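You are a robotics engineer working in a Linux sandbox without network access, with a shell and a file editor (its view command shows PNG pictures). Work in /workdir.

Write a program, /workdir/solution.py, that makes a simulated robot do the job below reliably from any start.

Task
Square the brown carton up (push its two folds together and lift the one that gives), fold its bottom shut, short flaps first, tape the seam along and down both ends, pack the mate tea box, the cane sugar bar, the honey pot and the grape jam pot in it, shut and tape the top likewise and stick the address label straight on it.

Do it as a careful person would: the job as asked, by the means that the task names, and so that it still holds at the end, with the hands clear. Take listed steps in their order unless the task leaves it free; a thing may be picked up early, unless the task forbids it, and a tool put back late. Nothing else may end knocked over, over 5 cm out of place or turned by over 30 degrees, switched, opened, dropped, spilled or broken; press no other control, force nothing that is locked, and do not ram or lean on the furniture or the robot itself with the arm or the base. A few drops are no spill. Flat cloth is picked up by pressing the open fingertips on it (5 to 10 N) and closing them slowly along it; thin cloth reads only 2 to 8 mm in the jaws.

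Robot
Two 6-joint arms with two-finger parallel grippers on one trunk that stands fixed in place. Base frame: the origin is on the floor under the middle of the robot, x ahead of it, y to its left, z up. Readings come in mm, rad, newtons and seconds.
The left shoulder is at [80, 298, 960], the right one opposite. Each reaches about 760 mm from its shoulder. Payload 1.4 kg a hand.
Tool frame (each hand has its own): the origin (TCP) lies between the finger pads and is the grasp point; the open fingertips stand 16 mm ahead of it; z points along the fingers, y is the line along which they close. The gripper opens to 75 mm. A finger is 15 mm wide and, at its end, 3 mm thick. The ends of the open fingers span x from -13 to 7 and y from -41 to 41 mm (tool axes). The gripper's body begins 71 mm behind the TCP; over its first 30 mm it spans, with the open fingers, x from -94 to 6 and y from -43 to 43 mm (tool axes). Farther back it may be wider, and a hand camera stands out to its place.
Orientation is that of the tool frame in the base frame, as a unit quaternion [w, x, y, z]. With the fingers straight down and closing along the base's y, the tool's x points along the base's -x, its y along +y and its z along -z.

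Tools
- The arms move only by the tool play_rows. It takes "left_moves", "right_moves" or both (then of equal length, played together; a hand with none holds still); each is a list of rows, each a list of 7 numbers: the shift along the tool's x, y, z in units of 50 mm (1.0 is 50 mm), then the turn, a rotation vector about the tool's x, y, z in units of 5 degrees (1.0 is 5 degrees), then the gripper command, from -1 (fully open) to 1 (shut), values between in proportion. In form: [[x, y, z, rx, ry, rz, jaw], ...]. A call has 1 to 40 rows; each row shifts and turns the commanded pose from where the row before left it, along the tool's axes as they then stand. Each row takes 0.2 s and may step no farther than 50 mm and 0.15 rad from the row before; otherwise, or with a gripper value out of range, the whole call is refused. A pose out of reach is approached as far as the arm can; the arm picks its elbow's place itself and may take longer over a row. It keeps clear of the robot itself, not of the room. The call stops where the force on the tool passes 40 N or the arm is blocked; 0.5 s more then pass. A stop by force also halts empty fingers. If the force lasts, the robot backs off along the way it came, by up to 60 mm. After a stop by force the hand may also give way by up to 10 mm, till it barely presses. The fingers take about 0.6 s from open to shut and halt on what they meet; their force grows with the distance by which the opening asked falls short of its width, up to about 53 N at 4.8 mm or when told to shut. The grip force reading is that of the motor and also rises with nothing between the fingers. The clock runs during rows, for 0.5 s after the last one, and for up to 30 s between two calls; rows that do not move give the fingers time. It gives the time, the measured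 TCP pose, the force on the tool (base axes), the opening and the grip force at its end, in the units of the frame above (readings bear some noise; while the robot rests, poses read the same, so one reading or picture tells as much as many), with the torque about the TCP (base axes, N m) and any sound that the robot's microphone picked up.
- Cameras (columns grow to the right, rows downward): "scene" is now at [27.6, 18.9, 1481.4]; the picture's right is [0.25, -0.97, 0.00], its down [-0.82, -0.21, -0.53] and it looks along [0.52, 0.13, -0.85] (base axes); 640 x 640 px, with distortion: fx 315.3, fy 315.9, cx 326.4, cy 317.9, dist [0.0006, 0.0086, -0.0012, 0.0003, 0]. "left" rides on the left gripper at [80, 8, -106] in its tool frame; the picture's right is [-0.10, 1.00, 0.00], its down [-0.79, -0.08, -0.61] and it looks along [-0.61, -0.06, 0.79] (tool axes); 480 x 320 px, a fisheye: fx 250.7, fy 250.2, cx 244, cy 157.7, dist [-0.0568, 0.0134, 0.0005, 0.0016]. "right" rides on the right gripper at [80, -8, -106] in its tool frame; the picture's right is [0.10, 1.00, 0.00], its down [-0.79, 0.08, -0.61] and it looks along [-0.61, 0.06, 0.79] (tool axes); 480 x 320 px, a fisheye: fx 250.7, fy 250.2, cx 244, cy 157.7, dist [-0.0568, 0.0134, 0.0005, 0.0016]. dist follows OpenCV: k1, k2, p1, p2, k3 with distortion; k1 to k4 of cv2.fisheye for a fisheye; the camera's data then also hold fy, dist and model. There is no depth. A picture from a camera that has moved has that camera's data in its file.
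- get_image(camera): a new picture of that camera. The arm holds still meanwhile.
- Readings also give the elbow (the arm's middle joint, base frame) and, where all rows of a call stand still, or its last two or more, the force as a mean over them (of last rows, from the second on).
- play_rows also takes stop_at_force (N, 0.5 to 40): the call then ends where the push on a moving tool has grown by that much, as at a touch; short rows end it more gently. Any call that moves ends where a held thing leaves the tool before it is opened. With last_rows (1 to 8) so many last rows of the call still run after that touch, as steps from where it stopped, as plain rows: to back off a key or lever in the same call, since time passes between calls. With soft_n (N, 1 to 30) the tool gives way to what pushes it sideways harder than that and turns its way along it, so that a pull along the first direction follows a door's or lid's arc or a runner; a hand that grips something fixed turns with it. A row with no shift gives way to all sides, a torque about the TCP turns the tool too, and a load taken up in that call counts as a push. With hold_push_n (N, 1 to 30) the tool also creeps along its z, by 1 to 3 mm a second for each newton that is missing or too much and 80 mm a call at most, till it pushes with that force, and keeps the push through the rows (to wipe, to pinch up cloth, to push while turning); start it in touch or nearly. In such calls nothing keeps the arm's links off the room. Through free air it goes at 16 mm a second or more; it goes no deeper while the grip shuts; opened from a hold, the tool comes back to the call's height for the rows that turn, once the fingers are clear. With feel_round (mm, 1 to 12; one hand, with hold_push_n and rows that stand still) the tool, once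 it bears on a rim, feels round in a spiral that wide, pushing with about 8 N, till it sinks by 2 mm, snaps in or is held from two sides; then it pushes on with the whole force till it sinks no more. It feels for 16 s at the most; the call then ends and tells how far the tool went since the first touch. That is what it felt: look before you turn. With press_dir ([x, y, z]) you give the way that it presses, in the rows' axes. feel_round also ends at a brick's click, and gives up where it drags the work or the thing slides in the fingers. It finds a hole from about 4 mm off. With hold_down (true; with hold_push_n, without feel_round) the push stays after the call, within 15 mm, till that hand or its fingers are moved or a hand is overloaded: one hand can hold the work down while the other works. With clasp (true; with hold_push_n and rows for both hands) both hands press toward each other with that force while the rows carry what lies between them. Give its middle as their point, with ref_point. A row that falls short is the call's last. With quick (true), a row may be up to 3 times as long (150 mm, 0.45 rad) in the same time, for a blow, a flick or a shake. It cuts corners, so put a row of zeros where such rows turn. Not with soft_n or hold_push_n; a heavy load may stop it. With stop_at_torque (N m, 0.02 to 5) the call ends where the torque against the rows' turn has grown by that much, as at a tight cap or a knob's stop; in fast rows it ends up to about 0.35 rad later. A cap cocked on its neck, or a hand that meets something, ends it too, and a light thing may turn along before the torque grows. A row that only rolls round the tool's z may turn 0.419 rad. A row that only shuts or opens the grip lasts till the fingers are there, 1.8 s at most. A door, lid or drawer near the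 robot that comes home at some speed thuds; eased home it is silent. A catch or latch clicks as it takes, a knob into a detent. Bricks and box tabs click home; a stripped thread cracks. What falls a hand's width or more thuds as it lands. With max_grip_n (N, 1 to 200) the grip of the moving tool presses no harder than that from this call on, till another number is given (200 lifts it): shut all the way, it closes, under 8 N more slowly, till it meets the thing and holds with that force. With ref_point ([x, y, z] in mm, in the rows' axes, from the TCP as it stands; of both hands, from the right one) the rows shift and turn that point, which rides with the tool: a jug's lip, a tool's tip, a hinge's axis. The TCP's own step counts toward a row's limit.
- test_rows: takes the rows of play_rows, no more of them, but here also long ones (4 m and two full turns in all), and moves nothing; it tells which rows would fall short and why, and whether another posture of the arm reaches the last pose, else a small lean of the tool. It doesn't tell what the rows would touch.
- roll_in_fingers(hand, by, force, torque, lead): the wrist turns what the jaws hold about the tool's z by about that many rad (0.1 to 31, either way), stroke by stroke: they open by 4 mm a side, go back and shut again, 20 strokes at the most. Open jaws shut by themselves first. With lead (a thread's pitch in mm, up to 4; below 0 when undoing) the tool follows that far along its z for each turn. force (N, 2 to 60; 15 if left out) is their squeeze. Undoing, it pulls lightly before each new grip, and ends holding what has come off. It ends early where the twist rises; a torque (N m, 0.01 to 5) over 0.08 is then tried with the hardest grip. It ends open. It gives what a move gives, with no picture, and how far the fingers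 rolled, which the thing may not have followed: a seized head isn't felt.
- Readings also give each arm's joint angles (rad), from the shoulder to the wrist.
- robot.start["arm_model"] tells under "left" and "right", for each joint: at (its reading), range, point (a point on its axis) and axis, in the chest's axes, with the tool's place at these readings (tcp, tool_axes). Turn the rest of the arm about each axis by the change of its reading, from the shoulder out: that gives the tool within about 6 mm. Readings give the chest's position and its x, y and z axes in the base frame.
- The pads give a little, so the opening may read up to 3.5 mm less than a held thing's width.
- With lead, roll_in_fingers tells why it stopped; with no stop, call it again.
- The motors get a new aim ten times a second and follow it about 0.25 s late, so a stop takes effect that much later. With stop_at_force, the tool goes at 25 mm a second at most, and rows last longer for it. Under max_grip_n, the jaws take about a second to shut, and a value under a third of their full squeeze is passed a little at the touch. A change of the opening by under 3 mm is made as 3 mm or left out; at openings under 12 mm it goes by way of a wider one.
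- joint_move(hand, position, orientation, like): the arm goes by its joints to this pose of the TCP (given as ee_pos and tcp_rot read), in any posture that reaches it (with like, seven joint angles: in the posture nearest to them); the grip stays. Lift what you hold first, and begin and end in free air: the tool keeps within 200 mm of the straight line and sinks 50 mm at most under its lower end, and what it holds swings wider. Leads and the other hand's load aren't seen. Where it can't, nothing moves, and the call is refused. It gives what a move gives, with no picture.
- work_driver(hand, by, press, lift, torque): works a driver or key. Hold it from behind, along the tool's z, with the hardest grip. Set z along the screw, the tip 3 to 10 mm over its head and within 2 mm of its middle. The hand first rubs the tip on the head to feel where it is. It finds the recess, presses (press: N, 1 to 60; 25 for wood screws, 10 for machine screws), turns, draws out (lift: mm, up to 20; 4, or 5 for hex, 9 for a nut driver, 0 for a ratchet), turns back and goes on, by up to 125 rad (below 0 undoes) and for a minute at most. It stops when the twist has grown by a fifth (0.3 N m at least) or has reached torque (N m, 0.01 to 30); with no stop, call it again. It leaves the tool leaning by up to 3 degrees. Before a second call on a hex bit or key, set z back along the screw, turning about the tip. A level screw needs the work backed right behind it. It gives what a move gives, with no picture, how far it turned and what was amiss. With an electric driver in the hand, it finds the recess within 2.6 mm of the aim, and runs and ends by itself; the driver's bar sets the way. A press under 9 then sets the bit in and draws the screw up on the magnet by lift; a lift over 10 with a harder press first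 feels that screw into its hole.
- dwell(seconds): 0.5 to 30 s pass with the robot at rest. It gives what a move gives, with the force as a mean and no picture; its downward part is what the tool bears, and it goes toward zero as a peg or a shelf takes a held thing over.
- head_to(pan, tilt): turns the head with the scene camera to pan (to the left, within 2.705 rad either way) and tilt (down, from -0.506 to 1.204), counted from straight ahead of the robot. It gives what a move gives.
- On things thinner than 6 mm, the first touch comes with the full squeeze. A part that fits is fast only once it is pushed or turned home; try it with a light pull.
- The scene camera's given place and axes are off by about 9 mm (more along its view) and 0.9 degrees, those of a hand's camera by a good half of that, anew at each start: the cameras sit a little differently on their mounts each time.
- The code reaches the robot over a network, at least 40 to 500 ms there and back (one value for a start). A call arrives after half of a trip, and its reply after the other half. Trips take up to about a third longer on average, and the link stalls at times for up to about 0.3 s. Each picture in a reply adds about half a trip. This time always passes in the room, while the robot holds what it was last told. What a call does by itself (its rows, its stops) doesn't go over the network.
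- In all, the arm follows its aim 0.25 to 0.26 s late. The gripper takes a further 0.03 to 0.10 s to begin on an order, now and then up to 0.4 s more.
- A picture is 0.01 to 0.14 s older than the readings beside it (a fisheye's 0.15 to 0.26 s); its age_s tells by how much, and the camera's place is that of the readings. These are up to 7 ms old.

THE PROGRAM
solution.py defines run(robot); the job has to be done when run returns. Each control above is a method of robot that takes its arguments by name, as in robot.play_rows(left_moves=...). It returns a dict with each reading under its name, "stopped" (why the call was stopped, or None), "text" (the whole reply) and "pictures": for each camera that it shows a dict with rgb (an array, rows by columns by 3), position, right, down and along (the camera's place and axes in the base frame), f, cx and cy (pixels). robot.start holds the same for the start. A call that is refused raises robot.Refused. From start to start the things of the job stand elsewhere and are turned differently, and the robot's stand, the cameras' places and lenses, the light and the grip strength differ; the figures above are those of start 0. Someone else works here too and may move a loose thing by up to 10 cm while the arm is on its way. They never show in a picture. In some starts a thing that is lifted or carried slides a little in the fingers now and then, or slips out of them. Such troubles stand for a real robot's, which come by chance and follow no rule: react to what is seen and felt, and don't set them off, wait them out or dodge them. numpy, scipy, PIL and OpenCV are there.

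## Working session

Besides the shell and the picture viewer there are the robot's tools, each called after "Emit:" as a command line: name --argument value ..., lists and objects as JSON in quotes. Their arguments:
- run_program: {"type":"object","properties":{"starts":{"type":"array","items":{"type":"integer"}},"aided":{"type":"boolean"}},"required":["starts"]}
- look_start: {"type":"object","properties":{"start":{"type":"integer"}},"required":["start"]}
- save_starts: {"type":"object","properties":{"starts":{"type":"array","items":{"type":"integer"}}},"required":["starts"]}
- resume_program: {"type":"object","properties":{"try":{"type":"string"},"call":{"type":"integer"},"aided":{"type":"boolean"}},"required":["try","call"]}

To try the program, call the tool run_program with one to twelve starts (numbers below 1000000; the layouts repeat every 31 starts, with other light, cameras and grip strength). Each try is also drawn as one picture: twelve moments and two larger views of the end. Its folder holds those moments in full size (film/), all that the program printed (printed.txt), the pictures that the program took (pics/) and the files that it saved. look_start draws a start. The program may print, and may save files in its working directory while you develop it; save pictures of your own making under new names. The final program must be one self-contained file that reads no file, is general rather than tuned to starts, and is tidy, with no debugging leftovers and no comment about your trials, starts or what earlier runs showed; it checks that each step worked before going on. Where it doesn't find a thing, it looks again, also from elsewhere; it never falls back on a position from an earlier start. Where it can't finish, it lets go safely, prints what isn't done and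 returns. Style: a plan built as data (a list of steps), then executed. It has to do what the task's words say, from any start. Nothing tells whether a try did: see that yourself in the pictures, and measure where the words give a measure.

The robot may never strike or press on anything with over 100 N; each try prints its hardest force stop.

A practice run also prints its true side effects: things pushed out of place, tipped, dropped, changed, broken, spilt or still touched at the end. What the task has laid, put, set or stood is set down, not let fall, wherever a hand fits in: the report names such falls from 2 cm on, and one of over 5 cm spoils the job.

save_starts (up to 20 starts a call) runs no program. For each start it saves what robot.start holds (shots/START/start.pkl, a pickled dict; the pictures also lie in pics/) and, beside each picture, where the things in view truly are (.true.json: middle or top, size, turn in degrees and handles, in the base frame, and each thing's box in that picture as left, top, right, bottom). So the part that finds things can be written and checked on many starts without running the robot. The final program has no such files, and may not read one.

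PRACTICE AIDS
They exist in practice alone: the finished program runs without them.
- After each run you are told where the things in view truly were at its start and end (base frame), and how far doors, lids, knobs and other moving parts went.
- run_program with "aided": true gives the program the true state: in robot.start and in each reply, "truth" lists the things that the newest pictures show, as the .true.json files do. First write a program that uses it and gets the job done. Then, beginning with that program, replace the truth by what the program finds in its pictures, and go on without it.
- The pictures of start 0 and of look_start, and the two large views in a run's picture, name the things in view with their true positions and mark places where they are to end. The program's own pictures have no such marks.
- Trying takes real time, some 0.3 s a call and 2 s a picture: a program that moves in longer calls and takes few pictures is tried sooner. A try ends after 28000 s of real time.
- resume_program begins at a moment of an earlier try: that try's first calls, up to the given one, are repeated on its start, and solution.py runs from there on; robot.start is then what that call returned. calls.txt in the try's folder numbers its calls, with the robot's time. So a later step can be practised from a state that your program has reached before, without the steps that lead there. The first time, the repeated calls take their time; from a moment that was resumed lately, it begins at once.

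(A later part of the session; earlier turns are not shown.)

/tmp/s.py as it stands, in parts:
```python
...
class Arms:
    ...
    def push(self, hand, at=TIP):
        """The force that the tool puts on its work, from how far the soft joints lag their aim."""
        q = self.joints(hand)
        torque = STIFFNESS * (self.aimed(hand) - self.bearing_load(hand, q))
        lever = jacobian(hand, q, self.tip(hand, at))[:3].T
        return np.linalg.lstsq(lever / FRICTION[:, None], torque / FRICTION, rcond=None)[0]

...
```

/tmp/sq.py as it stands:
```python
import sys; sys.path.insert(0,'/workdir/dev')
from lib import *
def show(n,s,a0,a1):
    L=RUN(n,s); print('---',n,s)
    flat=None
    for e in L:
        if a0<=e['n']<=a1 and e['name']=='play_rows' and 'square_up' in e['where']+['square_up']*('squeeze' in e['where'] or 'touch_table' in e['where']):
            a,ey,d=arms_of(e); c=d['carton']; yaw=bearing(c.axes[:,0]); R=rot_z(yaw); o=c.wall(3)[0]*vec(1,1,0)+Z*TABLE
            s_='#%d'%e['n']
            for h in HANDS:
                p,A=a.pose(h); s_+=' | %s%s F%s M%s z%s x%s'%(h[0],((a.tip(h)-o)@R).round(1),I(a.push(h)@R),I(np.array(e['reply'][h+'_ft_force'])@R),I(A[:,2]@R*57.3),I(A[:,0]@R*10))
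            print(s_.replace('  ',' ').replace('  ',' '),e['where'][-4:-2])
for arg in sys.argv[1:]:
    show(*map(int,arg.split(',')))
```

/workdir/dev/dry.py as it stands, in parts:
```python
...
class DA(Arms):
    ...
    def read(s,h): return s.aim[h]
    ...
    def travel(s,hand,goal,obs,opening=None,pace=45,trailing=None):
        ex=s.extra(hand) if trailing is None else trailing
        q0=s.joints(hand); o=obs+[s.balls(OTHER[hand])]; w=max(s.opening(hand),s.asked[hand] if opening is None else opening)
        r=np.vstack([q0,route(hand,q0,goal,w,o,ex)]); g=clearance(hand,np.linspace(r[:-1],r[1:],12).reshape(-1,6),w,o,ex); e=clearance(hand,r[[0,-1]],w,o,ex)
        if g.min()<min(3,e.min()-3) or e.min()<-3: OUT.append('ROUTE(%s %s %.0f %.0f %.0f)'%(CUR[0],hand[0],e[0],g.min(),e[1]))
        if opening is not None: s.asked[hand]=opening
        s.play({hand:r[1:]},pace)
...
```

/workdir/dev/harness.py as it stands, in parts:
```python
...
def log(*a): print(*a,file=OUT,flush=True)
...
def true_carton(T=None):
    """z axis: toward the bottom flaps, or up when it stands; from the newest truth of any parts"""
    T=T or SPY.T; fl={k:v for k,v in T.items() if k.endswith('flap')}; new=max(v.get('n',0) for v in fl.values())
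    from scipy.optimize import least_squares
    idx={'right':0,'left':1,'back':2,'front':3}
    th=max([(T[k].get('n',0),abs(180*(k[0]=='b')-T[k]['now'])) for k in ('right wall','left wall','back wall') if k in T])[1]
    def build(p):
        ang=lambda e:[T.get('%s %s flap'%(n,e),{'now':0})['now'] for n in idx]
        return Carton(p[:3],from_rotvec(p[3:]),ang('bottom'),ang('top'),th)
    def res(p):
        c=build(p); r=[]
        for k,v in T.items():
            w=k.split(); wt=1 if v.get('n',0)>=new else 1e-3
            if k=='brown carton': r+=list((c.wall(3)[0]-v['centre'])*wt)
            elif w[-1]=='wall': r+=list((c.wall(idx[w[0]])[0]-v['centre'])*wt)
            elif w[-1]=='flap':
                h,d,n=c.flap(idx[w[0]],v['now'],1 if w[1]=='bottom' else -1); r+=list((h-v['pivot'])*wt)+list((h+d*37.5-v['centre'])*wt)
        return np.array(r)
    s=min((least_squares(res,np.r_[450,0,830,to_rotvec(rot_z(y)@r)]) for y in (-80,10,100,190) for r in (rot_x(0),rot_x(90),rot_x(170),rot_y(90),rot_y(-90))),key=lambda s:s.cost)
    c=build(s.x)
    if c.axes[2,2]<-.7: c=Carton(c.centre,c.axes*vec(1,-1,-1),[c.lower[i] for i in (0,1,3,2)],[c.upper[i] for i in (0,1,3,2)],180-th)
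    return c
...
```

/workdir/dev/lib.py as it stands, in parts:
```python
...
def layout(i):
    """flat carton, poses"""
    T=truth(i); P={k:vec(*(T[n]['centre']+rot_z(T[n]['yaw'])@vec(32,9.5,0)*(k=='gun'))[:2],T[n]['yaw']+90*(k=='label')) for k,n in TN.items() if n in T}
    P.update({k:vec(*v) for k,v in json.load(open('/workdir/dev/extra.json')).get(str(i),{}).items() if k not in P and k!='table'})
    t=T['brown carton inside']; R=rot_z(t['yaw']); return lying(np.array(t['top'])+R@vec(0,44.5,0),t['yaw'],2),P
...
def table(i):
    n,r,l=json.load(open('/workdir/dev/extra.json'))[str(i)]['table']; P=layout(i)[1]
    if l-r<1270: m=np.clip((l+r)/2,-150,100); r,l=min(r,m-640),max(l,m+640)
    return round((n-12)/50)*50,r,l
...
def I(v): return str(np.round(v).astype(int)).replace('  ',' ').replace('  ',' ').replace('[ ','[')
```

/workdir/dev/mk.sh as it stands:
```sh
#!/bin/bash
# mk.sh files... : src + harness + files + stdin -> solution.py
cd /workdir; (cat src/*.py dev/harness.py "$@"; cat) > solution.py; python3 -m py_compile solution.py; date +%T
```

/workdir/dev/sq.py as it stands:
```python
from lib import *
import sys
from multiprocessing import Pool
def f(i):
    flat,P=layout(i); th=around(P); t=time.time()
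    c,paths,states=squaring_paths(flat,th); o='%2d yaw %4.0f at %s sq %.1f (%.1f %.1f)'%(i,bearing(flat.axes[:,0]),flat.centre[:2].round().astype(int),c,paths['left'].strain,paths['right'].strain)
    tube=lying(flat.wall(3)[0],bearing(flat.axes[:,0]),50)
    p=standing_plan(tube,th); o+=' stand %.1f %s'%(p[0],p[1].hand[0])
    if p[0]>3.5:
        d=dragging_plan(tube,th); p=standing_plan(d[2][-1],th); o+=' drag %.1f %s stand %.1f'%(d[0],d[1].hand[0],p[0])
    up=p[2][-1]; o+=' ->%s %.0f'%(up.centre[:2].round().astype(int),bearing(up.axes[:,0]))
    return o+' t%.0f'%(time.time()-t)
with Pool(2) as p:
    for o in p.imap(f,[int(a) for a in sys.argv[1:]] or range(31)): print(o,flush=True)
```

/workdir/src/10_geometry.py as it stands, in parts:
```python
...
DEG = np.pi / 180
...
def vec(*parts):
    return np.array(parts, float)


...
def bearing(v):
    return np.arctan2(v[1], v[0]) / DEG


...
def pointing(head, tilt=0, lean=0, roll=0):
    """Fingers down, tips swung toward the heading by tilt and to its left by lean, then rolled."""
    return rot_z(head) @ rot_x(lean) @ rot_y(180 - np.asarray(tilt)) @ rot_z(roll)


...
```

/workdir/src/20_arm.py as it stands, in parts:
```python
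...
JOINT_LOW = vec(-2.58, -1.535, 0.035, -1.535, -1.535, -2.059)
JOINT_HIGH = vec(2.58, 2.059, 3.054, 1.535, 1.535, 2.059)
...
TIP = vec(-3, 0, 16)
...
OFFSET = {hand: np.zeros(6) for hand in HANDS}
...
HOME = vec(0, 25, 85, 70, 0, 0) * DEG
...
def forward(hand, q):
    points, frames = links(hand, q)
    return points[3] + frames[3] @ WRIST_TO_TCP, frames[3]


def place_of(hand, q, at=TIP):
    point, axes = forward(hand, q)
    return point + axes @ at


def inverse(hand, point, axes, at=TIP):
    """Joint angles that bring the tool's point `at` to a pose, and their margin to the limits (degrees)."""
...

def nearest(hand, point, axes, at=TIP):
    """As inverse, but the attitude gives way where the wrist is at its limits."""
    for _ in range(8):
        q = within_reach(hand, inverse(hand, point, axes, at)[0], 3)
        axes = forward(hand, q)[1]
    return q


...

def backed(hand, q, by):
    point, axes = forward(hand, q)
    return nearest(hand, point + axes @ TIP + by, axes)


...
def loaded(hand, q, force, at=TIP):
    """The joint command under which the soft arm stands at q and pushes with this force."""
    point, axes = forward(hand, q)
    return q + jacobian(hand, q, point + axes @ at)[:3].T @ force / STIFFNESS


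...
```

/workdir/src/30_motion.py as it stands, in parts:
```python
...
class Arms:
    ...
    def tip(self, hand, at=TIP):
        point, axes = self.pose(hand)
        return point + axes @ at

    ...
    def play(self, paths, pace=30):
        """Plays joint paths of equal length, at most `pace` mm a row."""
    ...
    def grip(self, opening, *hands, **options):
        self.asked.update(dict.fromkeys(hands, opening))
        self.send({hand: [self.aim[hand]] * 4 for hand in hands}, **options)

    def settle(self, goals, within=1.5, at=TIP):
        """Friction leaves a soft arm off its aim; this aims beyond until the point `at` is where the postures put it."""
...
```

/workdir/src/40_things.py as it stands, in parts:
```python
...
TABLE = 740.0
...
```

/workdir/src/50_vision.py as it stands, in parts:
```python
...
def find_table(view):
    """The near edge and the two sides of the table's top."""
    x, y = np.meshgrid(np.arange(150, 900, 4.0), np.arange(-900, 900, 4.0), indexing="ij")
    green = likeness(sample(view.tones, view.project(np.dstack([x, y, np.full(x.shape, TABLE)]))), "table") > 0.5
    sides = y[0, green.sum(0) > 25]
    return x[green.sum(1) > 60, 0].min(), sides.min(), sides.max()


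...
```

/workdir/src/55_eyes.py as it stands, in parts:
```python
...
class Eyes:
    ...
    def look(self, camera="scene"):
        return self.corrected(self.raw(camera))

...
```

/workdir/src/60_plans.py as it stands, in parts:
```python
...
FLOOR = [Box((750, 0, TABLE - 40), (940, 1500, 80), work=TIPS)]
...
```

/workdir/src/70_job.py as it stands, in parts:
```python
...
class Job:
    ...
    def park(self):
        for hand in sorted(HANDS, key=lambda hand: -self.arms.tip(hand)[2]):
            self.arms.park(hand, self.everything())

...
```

View /workdir/v/a.png

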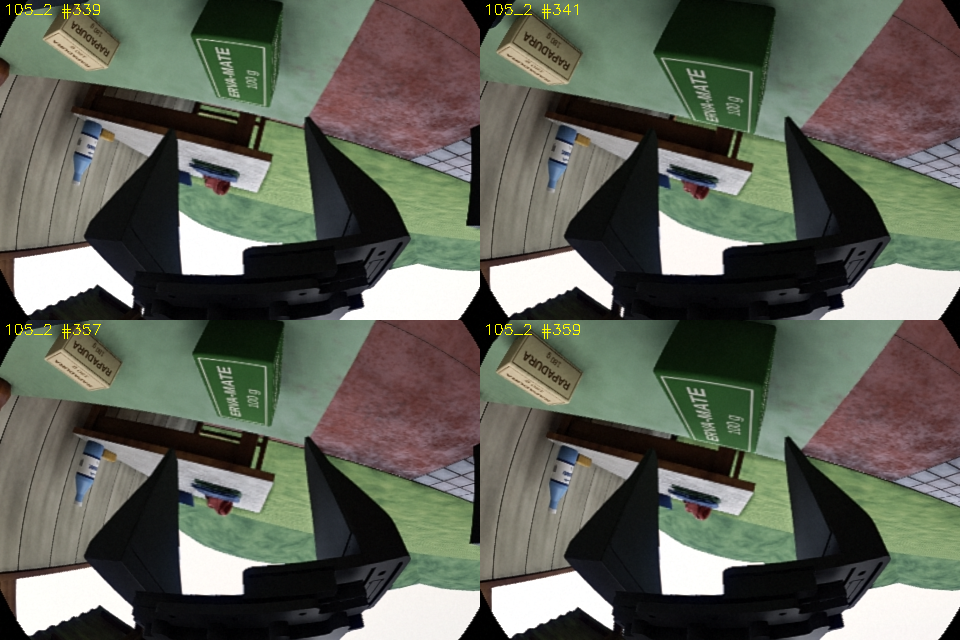

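```bash
cd /workdir/dev; tail -12 harness.py; grep -n "least_squares\|^import\|^from" ../src/*.py; python3 - <<'EOF'
from lib import *
for i in range(31):
    t=table(i)
    if t[0]>=350:
        f,P=layout(i); print(i,t,I(f.centre[:2]),round(bearing(f.axes[:,0])),{k:I(v[:2]) for k,v in P.items() if v[0]<t[0]+170})
EOF
```

```text
    global SPY,JOB,RESUME
    if 'RESUMES' in globals(): RESUME=min(RESUMES,key=lambda r:abs(r['reply']['time_s']-robot.start['time_s']) if 'time_s' in robot.start else 0)
    SPY=Spy(robot); a=Arms(SPY); SPY.arms=a; JOB=Job(a,Eyes(a) if 'RESUME' not in globals() else object.__new__(Eyes)); JOB.eyes.arms=a; SPY.snap=snap
    if 'RESUME' in globals():
        a.aim={h:np.array(v) for h,v in RESUME['aim'].items()}; a.asked=RESUME['asked']
        if RESUME['snap']:
            d=thaw(pickle.loads(base64.b64decode(RESUME['snap']))); a.load=d.pop('_load'); off,JOB.eyes.errors,JOB.eyes.mounts=d.pop('_cal'); [set_offset(h,off[h]) for h in HANDS]; vars(JOB).update(d)
    try: main(a)
    except Exception:
        log("CRASH",repr(sys.exc_info()[1]),[(f.name,f.lineno) for f in traceback.extract_tb(sys.exc_info()[2])][-4:]); print('CRASH')
    finally: SPY.save()
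def run(robot): dev_run(robot,main)
../src/10_geometry.py:1:import copy
../src/10_geometry.py:2:from functools import partial
../src/10_geometry.py:4:import cv2
../src/10_geometry.py:5:import numpy as np
../src/10_geometry.py:6:from scipy.sparse.csgraph import dijkstra
../src/10_geometry.py:7:from scipy.spatial.transform import Rotation
6 (350, np.float64(-622.0), np.float64(658.0)) [451 87] -91 {'tea': '[436 352]', 'honey': '[400 -154]'}
9 (400, -692.0, 600.0) [510 -21] -91 {'sugar': '[481 406]', 'honey': '[482 -279]', 'gun': '[535 -409]'}
14 (350, np.float64(-540.0), np.float64(740.0)) [492 32] -77 {'tea': '[429 305]', 'honey': '[482 -218]'}
17 (350, -580.0, 712.0) [525 52] -73 {'tea': '[474 324]', 'sugar': '[500 505]', 'honey': '[414 -195]'}
20 (350, -672.0, 612.0) [524 -18] -92 {'tea': '[516 232]', 'honey': '[431 -293]'}
24 (350, -792.0, 500.0) [483 -83] -94 {'tea': '[502 248]', 'sugar': '[409 386]', 'honey': '[399 -303]'}
25 (350, np.float64(-600.0), np.float64(680.0)) [487 -32] -108 {'tea': '[458 232]', 'sugar': '[495 354]', 'jam': '[442 -260]'}
27 (350, -712.0, 588.0) [482 -117] -90 {'tea': '[420 159]', 'honey': '[411 -331]'}
28 (400, -612.0, 688.0) [520 -4] -81 {'tea': '[526 323]', 'sugar': '[517 464]', 'honey': '[486 -248]', 'gun': '[535 -378]'}
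```

```bash
cd /workdir; cp -r src bak_src_5; python3 - <<'EOF'
import re
p='src/10_geometry.py'; s=open(p).read()
s=s.replace("from scipy.sparse.csgraph","from scipy.optimize import least_squares\nfrom scipy.sparse.csgraph"); open(p,'w').write(s)
p='src/20_arm.py'; s=open(p).read()
a=s.index("def nearest("); b=s.index("def backed(")
s=s[:a]+'''def joint_limits(hand, margin):
    return JOINT_LOW + (vec(0, 0, 23, 0, 0, 0) + margin) * DEG + OFFSET[hand], JOINT_HIGH - margin * DEG + OFFSET[hand]


def within_reach(hand, q, margin=1.5):
    return np.clip(q, *joint_limits(hand, margin))


def nearest(hand, point, axes, at=TIP):
    """As inverse, but the attitude gives way where a joint is at its limit."""
    def miss(q):
        reached, attitude = forward(hand, q)
        return np.r_[reached + attitude @ at - point, 15 * (attitude - axes).ravel()]

    return least_squares(miss, within_reach(hand, inverse(hand, point, axes, at)[0], 3), bounds=joint_limits(hand, 3)).x


'''+s[b:]
open(p,'w').write(s)
EOF
cd dev; python3 - <<'EOF'
from lib import *
q=vec(3,73,41,63,21,-12)*DEG
t=time.time()
for by in (Z*70,Z*18,X*30+Z*70,-Z*5):
    r=backed('right',q,by); print(I(r/DEG),(place_of('right',r)-place_of('right',q)-by).round(2))
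print(time.time()-t)
t=time.time()
for k in range(20): backed('right',HOME,Z*10)
print((time.time()-t)/20, backed('right',HOME,Z*0)-HOME)
EOF
cd ..; dev/mk.sh <<'EOF'
def main(a):
    h='left'; JOB.park(); edge=round((find_table(JOB.eyes.look())[0]-12)/50)*50; log('edge',edge)
    y0=235
    for s,op,roll in ((30,0,90),(15,75,90),(25,75,90),(35,75,90),(45,75,90),(58,75,90),(45,0,90)):
        A=pointing(0,s,0,roll); at=TIP+Y*op/2*-np.sign(A[0,1])
        def Q(x,z,y=0): return nearest(h,vec(edge+x,y0+y,z),A,at)
        a.asked[h]=op
        a.travel(h,Q(25,TABLE+60),FLOOR); a.grip(op,h)
        a.play({h:Q(25,TABLE+22)},10); a.play({h:loaded(h,Q(25,TABLE-14),-Z*1,at)},4); z0=a.tip(h,at)[2]
        a.play({h:[Q(25,z0+25),Q(-35,z0+25)]},12); q=Q(-35,z0-8); a.play({h:q},10); a.settle({h:q},1.5,at)
        a.play({h:Q(25,z0-8)},5); p=a.tip(h,at); q=nearest(h,p,A,at)
        out=[]
        for sg in (1,-1):
            a.play({h:loaded(h,q,X*8,at)},6); p0=a.tip(h,at); o=[]
            for f in (1,2,3,4,5,6,8,10):
                a.play({h:loaded(h,q,X*8+Y*f*sg,at)},6); d=a.tip(h,at)-p0; o.append('%d:%.1f,%.0f'%(f,d[1]*sg,d[2]))
            log('slant',s,'open',op,'z0 %.0f'%z0,I(p0-vec(edge,y0,z0)),I(a.push(h,at)),*o)
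            a.play({h:Q(p[0]-edge-8,z0-8)},8); a.settle({h:Q(p[0]-edge-8,z0-8)},1.5,at); a.play({h:q},6)
        a.play({h:[Q(-35,z0-8),Q(-35,z0+50)]},12)
EOF
```

```text
[3 70 30 76 21 -12] [-0. -0. -0.]
[3 72 40 66 21 -12] [-0. -0.  0.]
[3 71 28 71 21 -10] [-0.2  0.  -0. ]
[3 73 41 62 21 -12] [-0. -0. -0.]
0.03527474403381348
0.0023789048194885255 [ 0. -0.  0. -0.  0.  0.]
18:56:04
```

Emit:
run_program --starts '[9,28]' --aided true

```text
start 9: the program ran to its end; ended at 60 s after 34 calls; force stops 0; side effects: none; picture: runs/106_start9/film.png
truly, at the start (base frame, mm): brown carton middle [511.0, 56.0, 742.0], turned -91.0 degrees; mate tea box middle [577.0, 256.0, 761.0], turned 130.0 degrees; brown carton inside top [467.0, 57.0, 818.0], turned -91.0 degrees; cane sugar bar middle [481.0, 406.0, 758.0], turned -27.0 degrees; honey pot middle [482.0, -279.0, 763.0], turned -140.0 degrees; grape jam pot middle [574.0, -274.0, 763.0], turned -95.0 degrees; address label middle [693.0, 267.0, 815.0], turned -103.0 degrees; brown carton back bottom flap middle [420.0, -92.0, 751.0], turned to 0.0 degrees (shut 90.0, open 0.0); brown carton front bottom flap middle [423.0, 58.0, 742.0], turned to 0.0 degrees (shut 90.0, open 0.0); brown carton left bottom flap middle [427.0, 93.0, 748.0], turned to 0.0 degrees (shut 90.0, open 0.0); brown carton back wall middle [509.0, -93.0, 751.0], turned to 178.0 degrees (shut 90.0, open 0.0); brown carton left wall middle [512.0, 92.0, 748.0], turned to 2.0 degrees (shut 90.0, open 0.0); brown carton back top flap middle [597.0, -95.0, 751.0], turned to 0.0 degrees (shut 90.0, open 0.0)
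truly, at the end (base frame, mm): brown carton middle [511.0, 56.0, 742.0], turned -91.0 degrees; mate tea box middle [577.0, 256.0, 761.0], turned 130.0 degrees; brown carton inside top [467.0, 57.0, 818.0], turned -91.0 degrees; cane sugar bar middle [481.0, 406.0, 758.0], turned -27.0 degrees; honey pot middle [482.0, -279.0, 763.0], turned -140.0 degrees; grape jam pot middle [574.0, -274.0, 763.0], turned -95.0 degrees; address label middle [693.0, 267.0, 815.0], turned -103.0 degrees; brown carton left bottom flap middle [427.0, 93.0, 748.0], turned to 0.0 degrees (shut 90.0, open 0.0); brown carton front bottom flap middle [423.0, 58.0, 742.0], turned to 0.0 degrees (shut 90.0, open 0.0); brown carton left wall middle [512.0, 92.0, 748.0], turned to 2.0 degrees (shut 90.0, open 0.0); brown carton left top flap middle [597.0, 90.0, 748.0], turned to 0.0 degrees (shut 90.0, open 0.0); brown carton front top flap middle [600.0, 55.0, 742.0], turned to 0.0 degrees (shut 90.0, open 0.0); brown carton back bottom flap middle [420.0, -92.0, 751.0], turned to 0.0 degrees (shut 90.0, open 0.0); label feeder middle [718.0, 261.0, 777.0], turned -103.0 degrees; brown carton back wall middle [509.0, -93.0, 751.0], turned to 178.0 degrees (shut 90.0, open 0.0); brown carton right bottom flap middle [423.0, -127.0, 744.0], turned to -0.0 degrees (shut 90.0, open 0.0)
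truly, parts that move: brown carton back bottom flap turns from 90 (shut) to 0 (open) degrees: 0 at the start, 0 to 0 on the way, 0 at the end; brown carton front bottom flap turns from 90 (shut) to 0 (open) degrees: 0 at the start, 0 to 0 on the way, 0 at the end; brown carton left bottom flap turns from 90 (shut) to 0 (open) degrees: 0 at the start, 0 to 0 on the way, 0 at the end; brown carton back wall turns from 90 (shut) to 0 (open) degrees: 178 at the start, 178 to 178 on the way, 178 at the end; brown carton left wall turns from 90 (shut) to 0 (open) degrees: 2 at the start, 2 to 2 on the way, 2 at the end; brown carton back top flap turns from 90 (shut) to 0 (open) degrees: 0 at the start, 0 to 0 on the way, 0 at the end; brown carton left top flap turns from 90 (shut) to 0 (open) degrees: 0 at the start, 0 to 0 on the way, 0 at the end; brown carton front top flap turns from 90 (shut) to 0 (open) degrees: 0 at the start, 0 to 0 on the way, 0 at the end
CRASH

start 28: the program ran to its end; ended at 109 s after 62 calls; force stops 0; side effects: none; picture: runs/106_start28/film.png
truly, at the start (base frame, mm): brown carton middle [508.0, 72.0, 742.0], turned -81.0 degrees; mate tea box middle [526.0, 323.0, 761.0], turned -28.0 degrees; brown carton inside top [464.0, 65.0, 818.0], turned -81.0 degrees; cane sugar bar middle [517.0, 464.0, 758.0], turned -107.0 degrees; honey pot middle [486.0, -248.0, 763.0], turned -66.0 degrees; grape jam pot middle [736.0, -232.0, 763.0], turned -34.0 degrees; address label middle [717.0, 323.0, 815.0], turned -57.0 degrees; brown carton back bottom flap middle [444.0, -90.0, 751.0], turned to 0.0 degrees (shut 90.0, open 0.0); brown carton front bottom flap middle [420.0, 58.0, 742.0], turned to 0.0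 degrees (shut 90.0, open 0.0); brown carton left bottom flap middle [419.0, 93.0, 748.0], turned to 0.0 degrees (shut 90.0, open 0.0); brown carton back wall middle [532.0, -76.0, 751.0], turned to 178.0 degrees (shut 90.0, open 0.0); brown carton left wall middle [502.0, 107.0, 748.0], turned to 2.0 degrees (shut 90.0, open 0.0); brown carton back top flap middle [619.0, -62.0, 751.0], turned to 0.0 degrees (shut 90.0, open 0.0); brown carton front top flap middle [596.0, 86.0, 742.0], turned to 0.0 degrees (shut 90.0, open 0.0); brown carton left top flap middle [586.0, 120.0, 748.0], turned to 0.0 degrees (shut 90.0, open 0.0)
truly, at the end (base frame, mm): brown carton middle [508.0, 72.0, 742.0], turned -81.0 degrees; mate tea box middle [526.0, 323.0, 761.0], turned -28.0 degrees; brown carton inside top [464.0, 65.0, 818.0], turned -81.0 degrees; cane sugar bar middle [517.0, 464.0, 758.0], turned -107.0 degrees; honey pot middle [486.0, -248.0, 763.0], turned -66.0 degrees; grape jam pot middle [736.0, -232.0, 763.0], turned -34.0 degrees; address label middle [717.0, 323.0, 815.0], turned -57.0 degrees; brown carton left bottom flap middle [419.0, 93.0, 748.0], turned to 0.0 degrees (shut 90.0, open 0.0); brown carton left wall middle [502.0, 107.0, 748.0], turned to 2.0 degrees (shut 90.0, open 0.0); brown carton front bottom flap middle [420.0, 58.0, 742.0], turned to 0.0 degrees (shut 90.0, open 0.0); brown carton left top flap middle [586.0, 120.0, 748.0], turned to 0.0 degrees (shut 90.0, open 0.0); brown carton front top flap middle [596.0, 86.0, 742.0], turned to 0.0 degrees (shut 90.0, open 0.0); label feeder middle [739.0, 338.0, 777.0], turned -57.0 degrees; brown carton back bottom flap middle [444.0, -90.0, 751.0], turned to 0.0 degrees (shut 90.0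, open 0.0); brown carton back wall middle [532.0, -76.0, 751.0], turned to 178.0 degrees (shut 90.0, open 0.0); brown carton back top flap middle [619.0, -62.0, 751.0], turned to 0.0 degrees (shut 90.0, open 0.0)
truly, parts that move: brown carton back bottom flap turns from 90 (shut) to 0 (open) degrees: 0 at the start, 0 to 0 on the way, 0 at the end; brown carton front bottom flap turns from 90 (shut) to 0 (open) degrees: 0 at the start, 0 to 0 on the way, 0 at the end; brown carton left bottom flap turns from 90 (shut) to 0 (open) degrees: 0 at the start, 0 to 0 on the way, 0 at the end; brown carton back wall turns from 90 (shut) to 0 (open) degrees: 178 at the start, 178 to 178 on the way, 178 at the end; brown carton left wall turns from 90 (shut) to 0 (open) degrees: 2 at the start, 2 to 2 on the way, 2 at the end; brown carton back top flap turns from 90 (shut) to 0 (open) degrees: 0 at the start, 0 to 0 on the way, 0 at the end; brown carton front top flap turns from 90 (shut) to 0 (open) degrees: 0 at the start, 0 to 0 on the way, 0 at the end; brown carton left top flap turns from 90 (shut) to 0 (open) degrees: 0 at the start, 0 to 0 on the way, 0 at the end
CRASH
```

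```bash
cd /workdir; tail -n 30 runs/10[67]_start*/out.txt
```

```text
==> runs/106_start28/out.txt <==
edge 400
slant 30 open 0 z0 737 [ 1  -1 -13] [9  8 -3] 1:1.7,0 2:1.9,0 3:2.3,0 4:2.4,0 5:2.7,0 6:4.2,1 8:7.5,2 10:13.8,3
slant 30 open 0 z0 737 [2  2 -9] [10 -9 -4] 1:0.5,-0 2:0.7,-0 3:2.8,0 4:3.4,-0 5:3.6,-0 6:3.8,0 8:4.3,-0 10:5.3,-0
slant 15 open 75 z0 739 [ 4   0 -10] [7  7 -1] 1:0.5,0 2:0.6,0 3:0.9,0 4:1.1,0 5:1.3,0 6:1.5,0 8:4.7,1 10:17.1,4
#62 STOP stopped in row 2 (left hand): the arm was blocked (hand on something outside); the commanded pose is now the measured one
CRASH Trouble('stopped in row 2 (left hand): the arm was blocked (hand on something outside); the commanded pose is now the measured one') [('dev_run', 2648), ('main', 2668), ('play', 461), ('send', 474)]

==> runs/106_start9/out.txt <==
edge 400
slant 30 open 0 z0 734 [-3   1 -16] [8  8 -2] 1:0.5,0 2:0.8,0 3:1.1,0 4:1.6,-0 5:2.1,-0 6:2.4,0 8:5.8,1 10:15.3,4
#34 STOP stopped in row 3 (left hand): the arm was blocked (hand on something outside); the commanded pose is now the measured one
CRASH Trouble('stopped in row 3 (left hand): the arm was blocked (hand on something outside); the commanded pose is now the measured one') [('dev_run', 2648), ('main', 2668), ('play', 461), ('send', 474)]
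```

```bash
cd /workdir/dev; python3 /tmp/sq2.py 103 | cut -c1-250; grep -h "square the carton" ../runs/10[35]_*/out.txt | cut -c1-90; python3 /tmp/sq.py 105,2,80,140 | cut -c1-200
```

```text
103_start0 #93 lean 3/1 tilt 35/27 z0 737 11,2,9 4,2,7 5,4,-3 58,7,-3 60,8,-4 61,9,-5 63,6,-11 106,6,-26
103_start10 #69 lean 18/0 tilt 32/30 z0 742 4,0,4 7,0,1 11,3,-7 61,5,-9 63,8,-11 65,9,-13 66,11,-17 106,3,-32 136,0,-49
103_start13 #110 lean 1/32 tilt 29/19 z0 749 9,-1,8 4,-1,6 3,6,0 57,8,1 59,10,-1 59,11,-2 60,12,-4 62,16,-5 60,15,-7 61,14,-9 57,0,15 60,-1,2 60,0,2
103_start13 #139 lean 1/33 tilt 29/29 z0 764 -9,1,6 -8,5,-0 42,9,1 41,9,-1 44,10,-3 44,11,-6 46,12,-12 92,2,-25 114,4,-43 119,-1,-38
103_start17 #113 lean 2/29 tilt 35/30 z0 750 3,-1,2 7,1,2 9,5,-3 130,-1,-49 131,0,19
103_start17 #139 lean 2/29 tilt 34/30 z0 749 7,1,4 9,0,3 19,1,-39 18,-0,-37 18,0,-37
103_start17 #159 lean 2/29 tilt 35/30 z0 749 3,1,6 3,2,-3 56,7,-4 57,8,-5 58,10,-7 60,11,-8 61,14,-10 61,15,-11 60,16,-13 61,19,-14 61,21,-16 59,2,-1 10,-0,11
103_start17 #185 lean 2/29 tilt 34/30 z0 749 10,1,3 9,4,-3 134,-0,-48 131,-1,18
103_start17 #209 lean 2/29 tilt 34/30 z0 749 6,-1,6 12,5,-3 134,-1,-48 132,-2,20
105_start0 #112 lean 2/1 tilt 35/26 z0 736 10,0,9 5,1,8 7,3,-2 59,6,-3 60,8,-4 61,10,-5 64,10,-13 103,5,-25 148,-0,-49
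105_start10 #70 lean 17/0 tilt 22/30 z0 742 5,0,-1 8,4,-9 60,6,-11 63,8,-12 63,10,-13 64,10,-17 70,12,-25 106,5,-33 133,-1,-49 128,-0,14
105_start12 #112 lean 6/9 tilt 31/18 z0 743 4,1,9 6,1,6 9,5,-4 59,7,-5 63,8,-6 65,11,-7 65,10,-10 70,11,-18 103,3,-23 135,5,-46
105_start17 #113 lean 2/13 tilt 34/30 z0 746 3,-1,3 7,0,2 10,4,-3 133,0,17
105_start17 #147 lean 3/7 tilt 34/30 z0 745 7,-2,4 9,5,-3 66,0,-43 137,-0,-49
105_start17 #171 lean 2/7 tilt 34/30 z0 745 3,1,5 5,1,4 8,4,-4 61,8,-4 62,4,-5 64,11,-7 64,11,-9 67,11,-16 105,4,-27 132,3,-48
105_start2 #90 lean 30/4 tilt 23/19 z0 744 2,1,8 7,2,6 17,2,-43 16,-0,-41 16,0,-41
105_start2 #118 lean 7/5 tilt 33/9 z0 742 11,-3,6 8,0,3 7,6,-6 60,9,-7 64,4,-8 64,11,-9 65,8,-10 64,14,-11 65,17,-12 63,16,-14 66,17,-15 65,18,-16 61,2,-4 7,2,11
105_start2 #145 lean 7/5 tilt 22/9 z0 743 0,-2,7 4,-2,4 7,6,-7 58,7,-7 61,6,-9 62,10,-10 63,10,-11 64,9,-19 99,6,-24 132,2,-47
105_start22 #118 lean 5/3 tilt 33/29 z0 740 7,1,6 10,4,-4 64,7,-5 66,8,-7 67,10,-8 67,10,-10 72,10,-19 109,4,-29 131,0,17
105_start28 #159 lean 0/7 tilt 30/30 z0 745 6,1,5 11,3,-3 67,1,-48 133,0,-48 132,-1,18
105_start28 #183 lean 0/7 tilt 30/30 z0 744 9,1,5 6,1,5 9,-1,4 11,3,-4 69,-1,-46 135,-0,-49
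105_start28 #213 lean 0/7 tilt 30/20 z0 743 6,2,3 8,5,-4 60,6,-5 65,7,-6 65,12,-7 65,12,-8 63,14,-10 67,15,-11 62,20,-12 67,19,-13 66,22,-15 59,1,-1 7,-1,8
105_start28 #238 lean 0/7 tilt 31/21 z0 759 
105_start28 #240 lean 0/7 tilt 30/20 z0 743 7,-0,4 7,1,2 13,-0,2 17,0,-40 17,-0,-39 17,0,-38
105_start4 #140 lean 17/0 tilt 26/29 z0 740 10,1,-2 8,0,-2 5,2,-3 6,4,-8 64,7,-10 65,9,-12 65,10,-13 69,7,-22 109,3,-36
#120 TROUBLE square the carton up: the carton is not square [('succeeds', 2564), ('true_up
#140 TROUBLE square the carton up: the carton is not square [('succeeds', 2564), ('true_up
#123 TROUBLE square the carton up: stopped in row 2 (left hand): the arm was blocked (hand
#189 TROUBLE square the carton up: the carton is not square [('succeeds', 2564), ('true_up
#132 TROUBLE square the carton up: the carton stayed flat [('succeeds', 2564), ('square_up
#144 TROUBLE square the carton up: a finger missed its fold [('succeeds', 2564), ('square_
#178 TROUBLE square the carton up: the carton stayed flat [('succeeds', 2564), ('square_up
#202 TROUBLE square the carton up: the carton stayed flat [('succeeds', 2564), ('square_up
#226 TROUBLE square the carton up: the carton stayed flat [('succeeds', 2564), ('square_up
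GAVE UP square the carton up
#132 TROUBLE square the carton up: the carton stayed flat [('succeeds', 2620), ('square_up
#164 TROUBLE square the carton up: the carton stayed flat [('succeeds', 2620), ('square_up
#95 TROUBLE square the carton up: a finger missed its fold [('succeeds', 2620), ('square_u
#139 TROUBLE square the carton up: the carton stayed flat [('succeeds', 2620), ('square_up
#176 TROUBLE square the carton up: the carton stayed flat [('succeeds', 2620), ('square_up
#204 TROUBLE square the carton up: the carton stayed flat [('succeeds', 2620), ('square_up
#232 TROUBLE square the carton up: the carton stayed flat [('succeeds', 2620), ('square_up
#247 TROUBLE square the carton up: a finger missed its fold [('succeeds', 2620), ('square_
GAVE UP square the carton up
--- 105 2
#86 | l[-377.9 17.4 288.9] F[0 0 0] M[0 0 0] z[-2 14 -55] x[1 -10 -3] | r[279.8 0.8 86. ] F[0 0 -1] M[0 1 -1] z[-9 7 -56] x[0 -10 -1] ['travel', 'play']
#87 | l[-123.5 1.2 79.2] F[3 2 -4] M[0 -1 2] z[23 26 -45] x[0 -9 -5] | r[280. 0.7 86.1] F[0 0 -1] M[0 -1 0] z[-9 7 -56] x[0 -10 -1] ['travel', 'play']
#88 | l[-123.8 -0.6 18.8] F[2 2 -3] M[-1 0 2] z[23 26 -46] x[0 -9 -5] | r[278.7 1.8 21. ] F[0 0 0] M[0 0 1] z[-19 7 -54] x[0 -10 -1] ['touch_table', 'play']
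#89 | l[-123.7 -0.5 17.9] F[2 1 -4] M[0 0 0] z[23 26 -45] x[0 -9 -5] | r[278.5 -0.4 16.9] F[0 0 0] M[0 0 1] z[-19 6 -54] x[0 -10 -1] ['settle', 'play']
#90 | l[-127.8 -4.4 2.1] F[9 7 -20] M[-6 -4 16] z[23 26 -46] x[0 -9 -5] | r[278.5 -0.8 -1. ] F[0 0 -2] M[-1 -2 3] z[-19 6 -54] x[0 -10 -1] ['touch_table', 'play']
#91 | l[-127.5 -4.7 2.4] F[6 4 -13] M[-4 -3 10] z[23 26 -46] x[0 -9 -5] | r[278.4 1. 3.2] F[0 0 1] M[-1 -2 1] z[-19 7 -54] x[0 -10 -1] ['squeeze', 'play']
#92 | l[-126.9 -5.  2.5] F[7 5 -14] M[-6 -4 11] z[23 25 -46] x[0 -9 -5] | r[253.1 -2.9 1.3] F[0 0 1] M[1 2 -1] z[-21 6 -53] x[0 -10 -1] ['squeeze', 'play']
#93 | l[-127.4 -4.6 2.3] F[6 5 -13] M[-5 -5 12] z[23 25 -46] x[0 -9 -5] | r[277.1 1.8 10.3] F[0 0 0] M[1 3 0] z[-20 7 -53] x[0 -10 -1] ['squeeze', 'play']
#94 | l[-126.7 -4.9 2.8] F[8 5 -14] M[-6 -3 9] z[23 25 -46] x[0 -9 -5] | r[252. -3.5 6. ] F[0 0 1] M[2 6 -1] z[-20 6 -53] x[0 -10 -1] ['squeeze', 'play']
#95 | l[-106. -3.1 8.5] F[2 0 -1] M[0 0 0] z[27 25 -44] x[0 -9 -5] | r[223.5 -1.7 15.6] F[0 0 0] M[2 5 0] z[-25 5 -51] x[0 -10 -1] ['squeeze', 'play']
#107 | l[-129.8 0.6 21. ] F[1 0 -3] M[0 0 1] z[15 0 -55] x[-10 0 -3] | r[ 408.7 -360.2 286.1] F[-1 -1 3] M[0 1 1] z[13 8 -55] x[-8 -5 -3] ['touch_table', 'play']
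#108 | l[-129.8 0.4 17.8] F[1 0 -3] M[-1 -2 2] z[15 0 -55] x[-10 0 -3] | r[ 408.7 -360.2 286.1] F[-1 -1 3] M[0 0 0] z[13 8 -55] x[-8 -5 -3] ['settle', 'play']
#109 | l[-131.9 -2.2 1.2] F[1 1 -5] M[-1 0 6] z[14 0 -55] x[-10 0 -3] | r[ 408.6 -360.3 286.1] F[-1 -1 3] M[0 1 2] z[13 8 -55] x[-8 -5 -3] ['touch_table', 'play']
#114 | l[-445.6 32.4 288.7] F[0 0 1] M[0 -1 0] z[-2 15 -55] x[1 -10 -3] | r[279.7 -27.8 83.4] F[0 0 0] M[3 7 1] z[-9 7 -56] x[0 -10 -1] ['travel', 'play']
#115 | l[-124.5 -28.3 78. ] F[2 0 -2] M[0 0 0] z[32 6 -47] x[0 -10 -1] | r[280.6 -29.7 81.6] F[0 0 0] M[0 0 0] z[-10 7 -56] x[0 -10 -1] ['travel', 'play']
#116 | l[-123.6 -29.3 20.5] F[2 0 -3] M[-1 0 1] z[32 6 -47] x[0 -10 -1] | r[279.6 -28.2 20.8] F[0 0 -1] M[2 5 0] z[-9 7 -56] x[0 -10 -1] ['touch_table', 'play']
#117 | l[-123.6 -28.9 18. ] F[3 0 -3] M[0 0 1] z[32 6 -47] x[0 -10 -1] | r[278.4 -30. 16.5] F[0 0 0] M[-1 -3 -1] z[-10 7 -56] x[0 -10 -1] ['settle', 'play']
#118 | l[-128.1 -33.  0.7] F[4 0 -6] M[-3 0 7] z[31 6 -48] x[0 -10 -1] | r[278.5 -30.3 -1.8] F[0 0 -2] M[-2 -6 3] z[-10 7 -56] x[0 -10 -1] ['touch_table', 'play']
#119 | l[-128.1 -33.  1. ] F[2 0 -4] M[-2 0 4] z[31 6 -48] x[0 -10 -1] | r[277.4 -31. 0.3] F[0 0 2] M[-2 -5 0] z[-10 7 -56] x[0 -10 -1] ['squeeze', 'play']
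#120 | l[-126.4 -32.5 1.4] F[3 0 -4] M[-2 -1 0] z[31 5 -48] x[0 -10 -1] | r[251.8 -29.1 8.3] F[-1 0 0] M[-3 -4 1] z[-20 6 -53] x[0 -10 -1] ['squeeze', 'play']
#121 | l[-125. -31.4 0.9] F[0 0 -2] M[-2 -1 2] z[32 6 -47] x[0 -10 -1] | r[274.7 -32.7 -0.9] F[1 0 1] M[-2 -2 1] z[-11 6 -56] x[0 -10 -1] ['squeeze', 'play']
#122 | l[-124.7 -31.1 1.4] F[2 0 -3] M[-1 0 1] z[32 6 -47] x[0 -10 -1] | r[250.6 -28.9 5.2] F[0 0 0] M[0 1 0] z[-20 6 -53] x[0 -10 -1] ['squeeze', 'play']
#123 | l[-123.2 -30.6 1.8] F[6 0 -3] M[-4 0 0] z[32 6 -47] x[0 -10 -1] | r[243.4 -32. 4.2] F[-4 0 1] M[6 4 -1] z[-22 6 -53] x[0 -10 -1] ['squeeze', 'play']
#124 | l[-123.2 -30.5 1.8] F[7 0 -4] M[-4 -1 2] z[32 6 -47] x[0 -10 -1] | r[238.2 -31.9 57.6] F[-5 -1 1] M[9 6 0] z[-19 6 -54] x[0 -10 -1] ['squeeze', 'play']
#125 | l[-122.7 -30.6 2. ] F[9 0 -4] M[-7 0 2] z[32 6 -47] x[0 -10 -1] | r[236.8 -32.2 61.9] F[-7 0 -1] M[4 -6 0] z[-20 6 -54] x[0 -10 -1] ['squeeze', 'play']
#126 | l[-122.4 -30.6 2.1] F[10 0 -5] M[-11 0 3] z[32 6 -47] x[0 -10 -1] | r[235.8 -32.7 62. ] F[-9 0 -1] M[11 2 0] z[-20 6 -54] x[0 -10 -1] ['squeeze', 'play']
#127 | l[-122.1 -30.6 2.2] F[12 0 -5] M[-9 0 4] z[32 6 -47] x[0 -10 -1] | r[234.6 -33.3 62.4] F[-11 0 -1] M[9 -7 0] z[-20 6 -54] x[0 -10 -1] ['squeeze', 'play']
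#128 | l[-121.8 -30.4 2.5] F[14 0 -6] M[-12 -2 2] z[32 6 -47] x[0 -10 -1] | r[234.2 -32.9 62. ] F[-13 -1 -1] M[14 1 2] z[-20 6 -54] x[0 -10 -1] ['squeeze', 'play']
#129 | l[-121.8 -30.3 2.7] F[17 0 -6] M[-14 -1 1] z[32 6 -47] x[0 -10 -1] | r[233.3 -33.5 63. ] F[-15 0 -2] M[17 2 2] z[-20 6 -53] x[0 -10 -1] ['squeeze', 'play']
#130 | l[-121.9 -29.2 2.9] F[19 0 -8] M[-19 -1 5] z[32 6 -47] x[0 -10 -1] | r[231.9 -35.2 60.7] F[-17 -1 -1] M[16 -4 2] z[-20 6 -53] x[0 -10 -1] ['squeeze', 'play']
#131 | l[-121.6 -28.7 3.2] F[21 0 -8] M[-18 -2 5] z[32 6 -47] x[0 -10 -1] | r[230.3 -36.6 63. ] F[-19 0 -3] M[17 -5 2] z[-20 5 -53] x[0 -10 -1] ['squeeze', 'play']
#132 | l[-121.4 -28.5 3.4] F[23 0 -8] M[-21 1 5] z[32 6 -47] x[0 -10 -1] | r[229.6 -36.5 62.2] F[-21 0 -3] M[18 -6 2] z[-20 5 -53] x[0 -10 -1] ['squeeze', 'play']
#133 | l[-125.1 -29.2 1.2] F[4 0 -4] M[-1 0 1] z[32 6 -47] x[0 -10 -1] | r[239. -33. 58.1] F[-2 0 2] M[2 0 0] z[-19 6 -54] x[0 -10 -1] ['squeeze', 'play']
#134 | l[-125.1 -29.7 0.8] F[1 0 -3] M[-1 1 1] z[32 6 -47] x[0 -10 -1] | r[258.7 -30.4 4.6] F[0 0 0] M[2 5 -1] z[-19 7 -54] x[0 -10 -1] ['squeeze', 'play']
#135 | l[-125.2 -29.6 0.8] F[1 0 -3] M[0 0 2] z[32 6 -47] x[0 -10 -1] | r[274.5 -32.8 -0.6] F[1 0 1] M[0 0 0] z[-11 6 -56] x[0 -10 -1] ['squeeze', 'play']
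#136 | l[-147.6 -30.5 68.5] F[0 0 1] M[2 0 -2] z[31 6 -48] x[0 -10 -1] | r[287. -34.5 61. ] F[0 -1 3] M[-1 0 0] z[-11 6 -56] x[0 -10 -1] ['shift', 'play']
```

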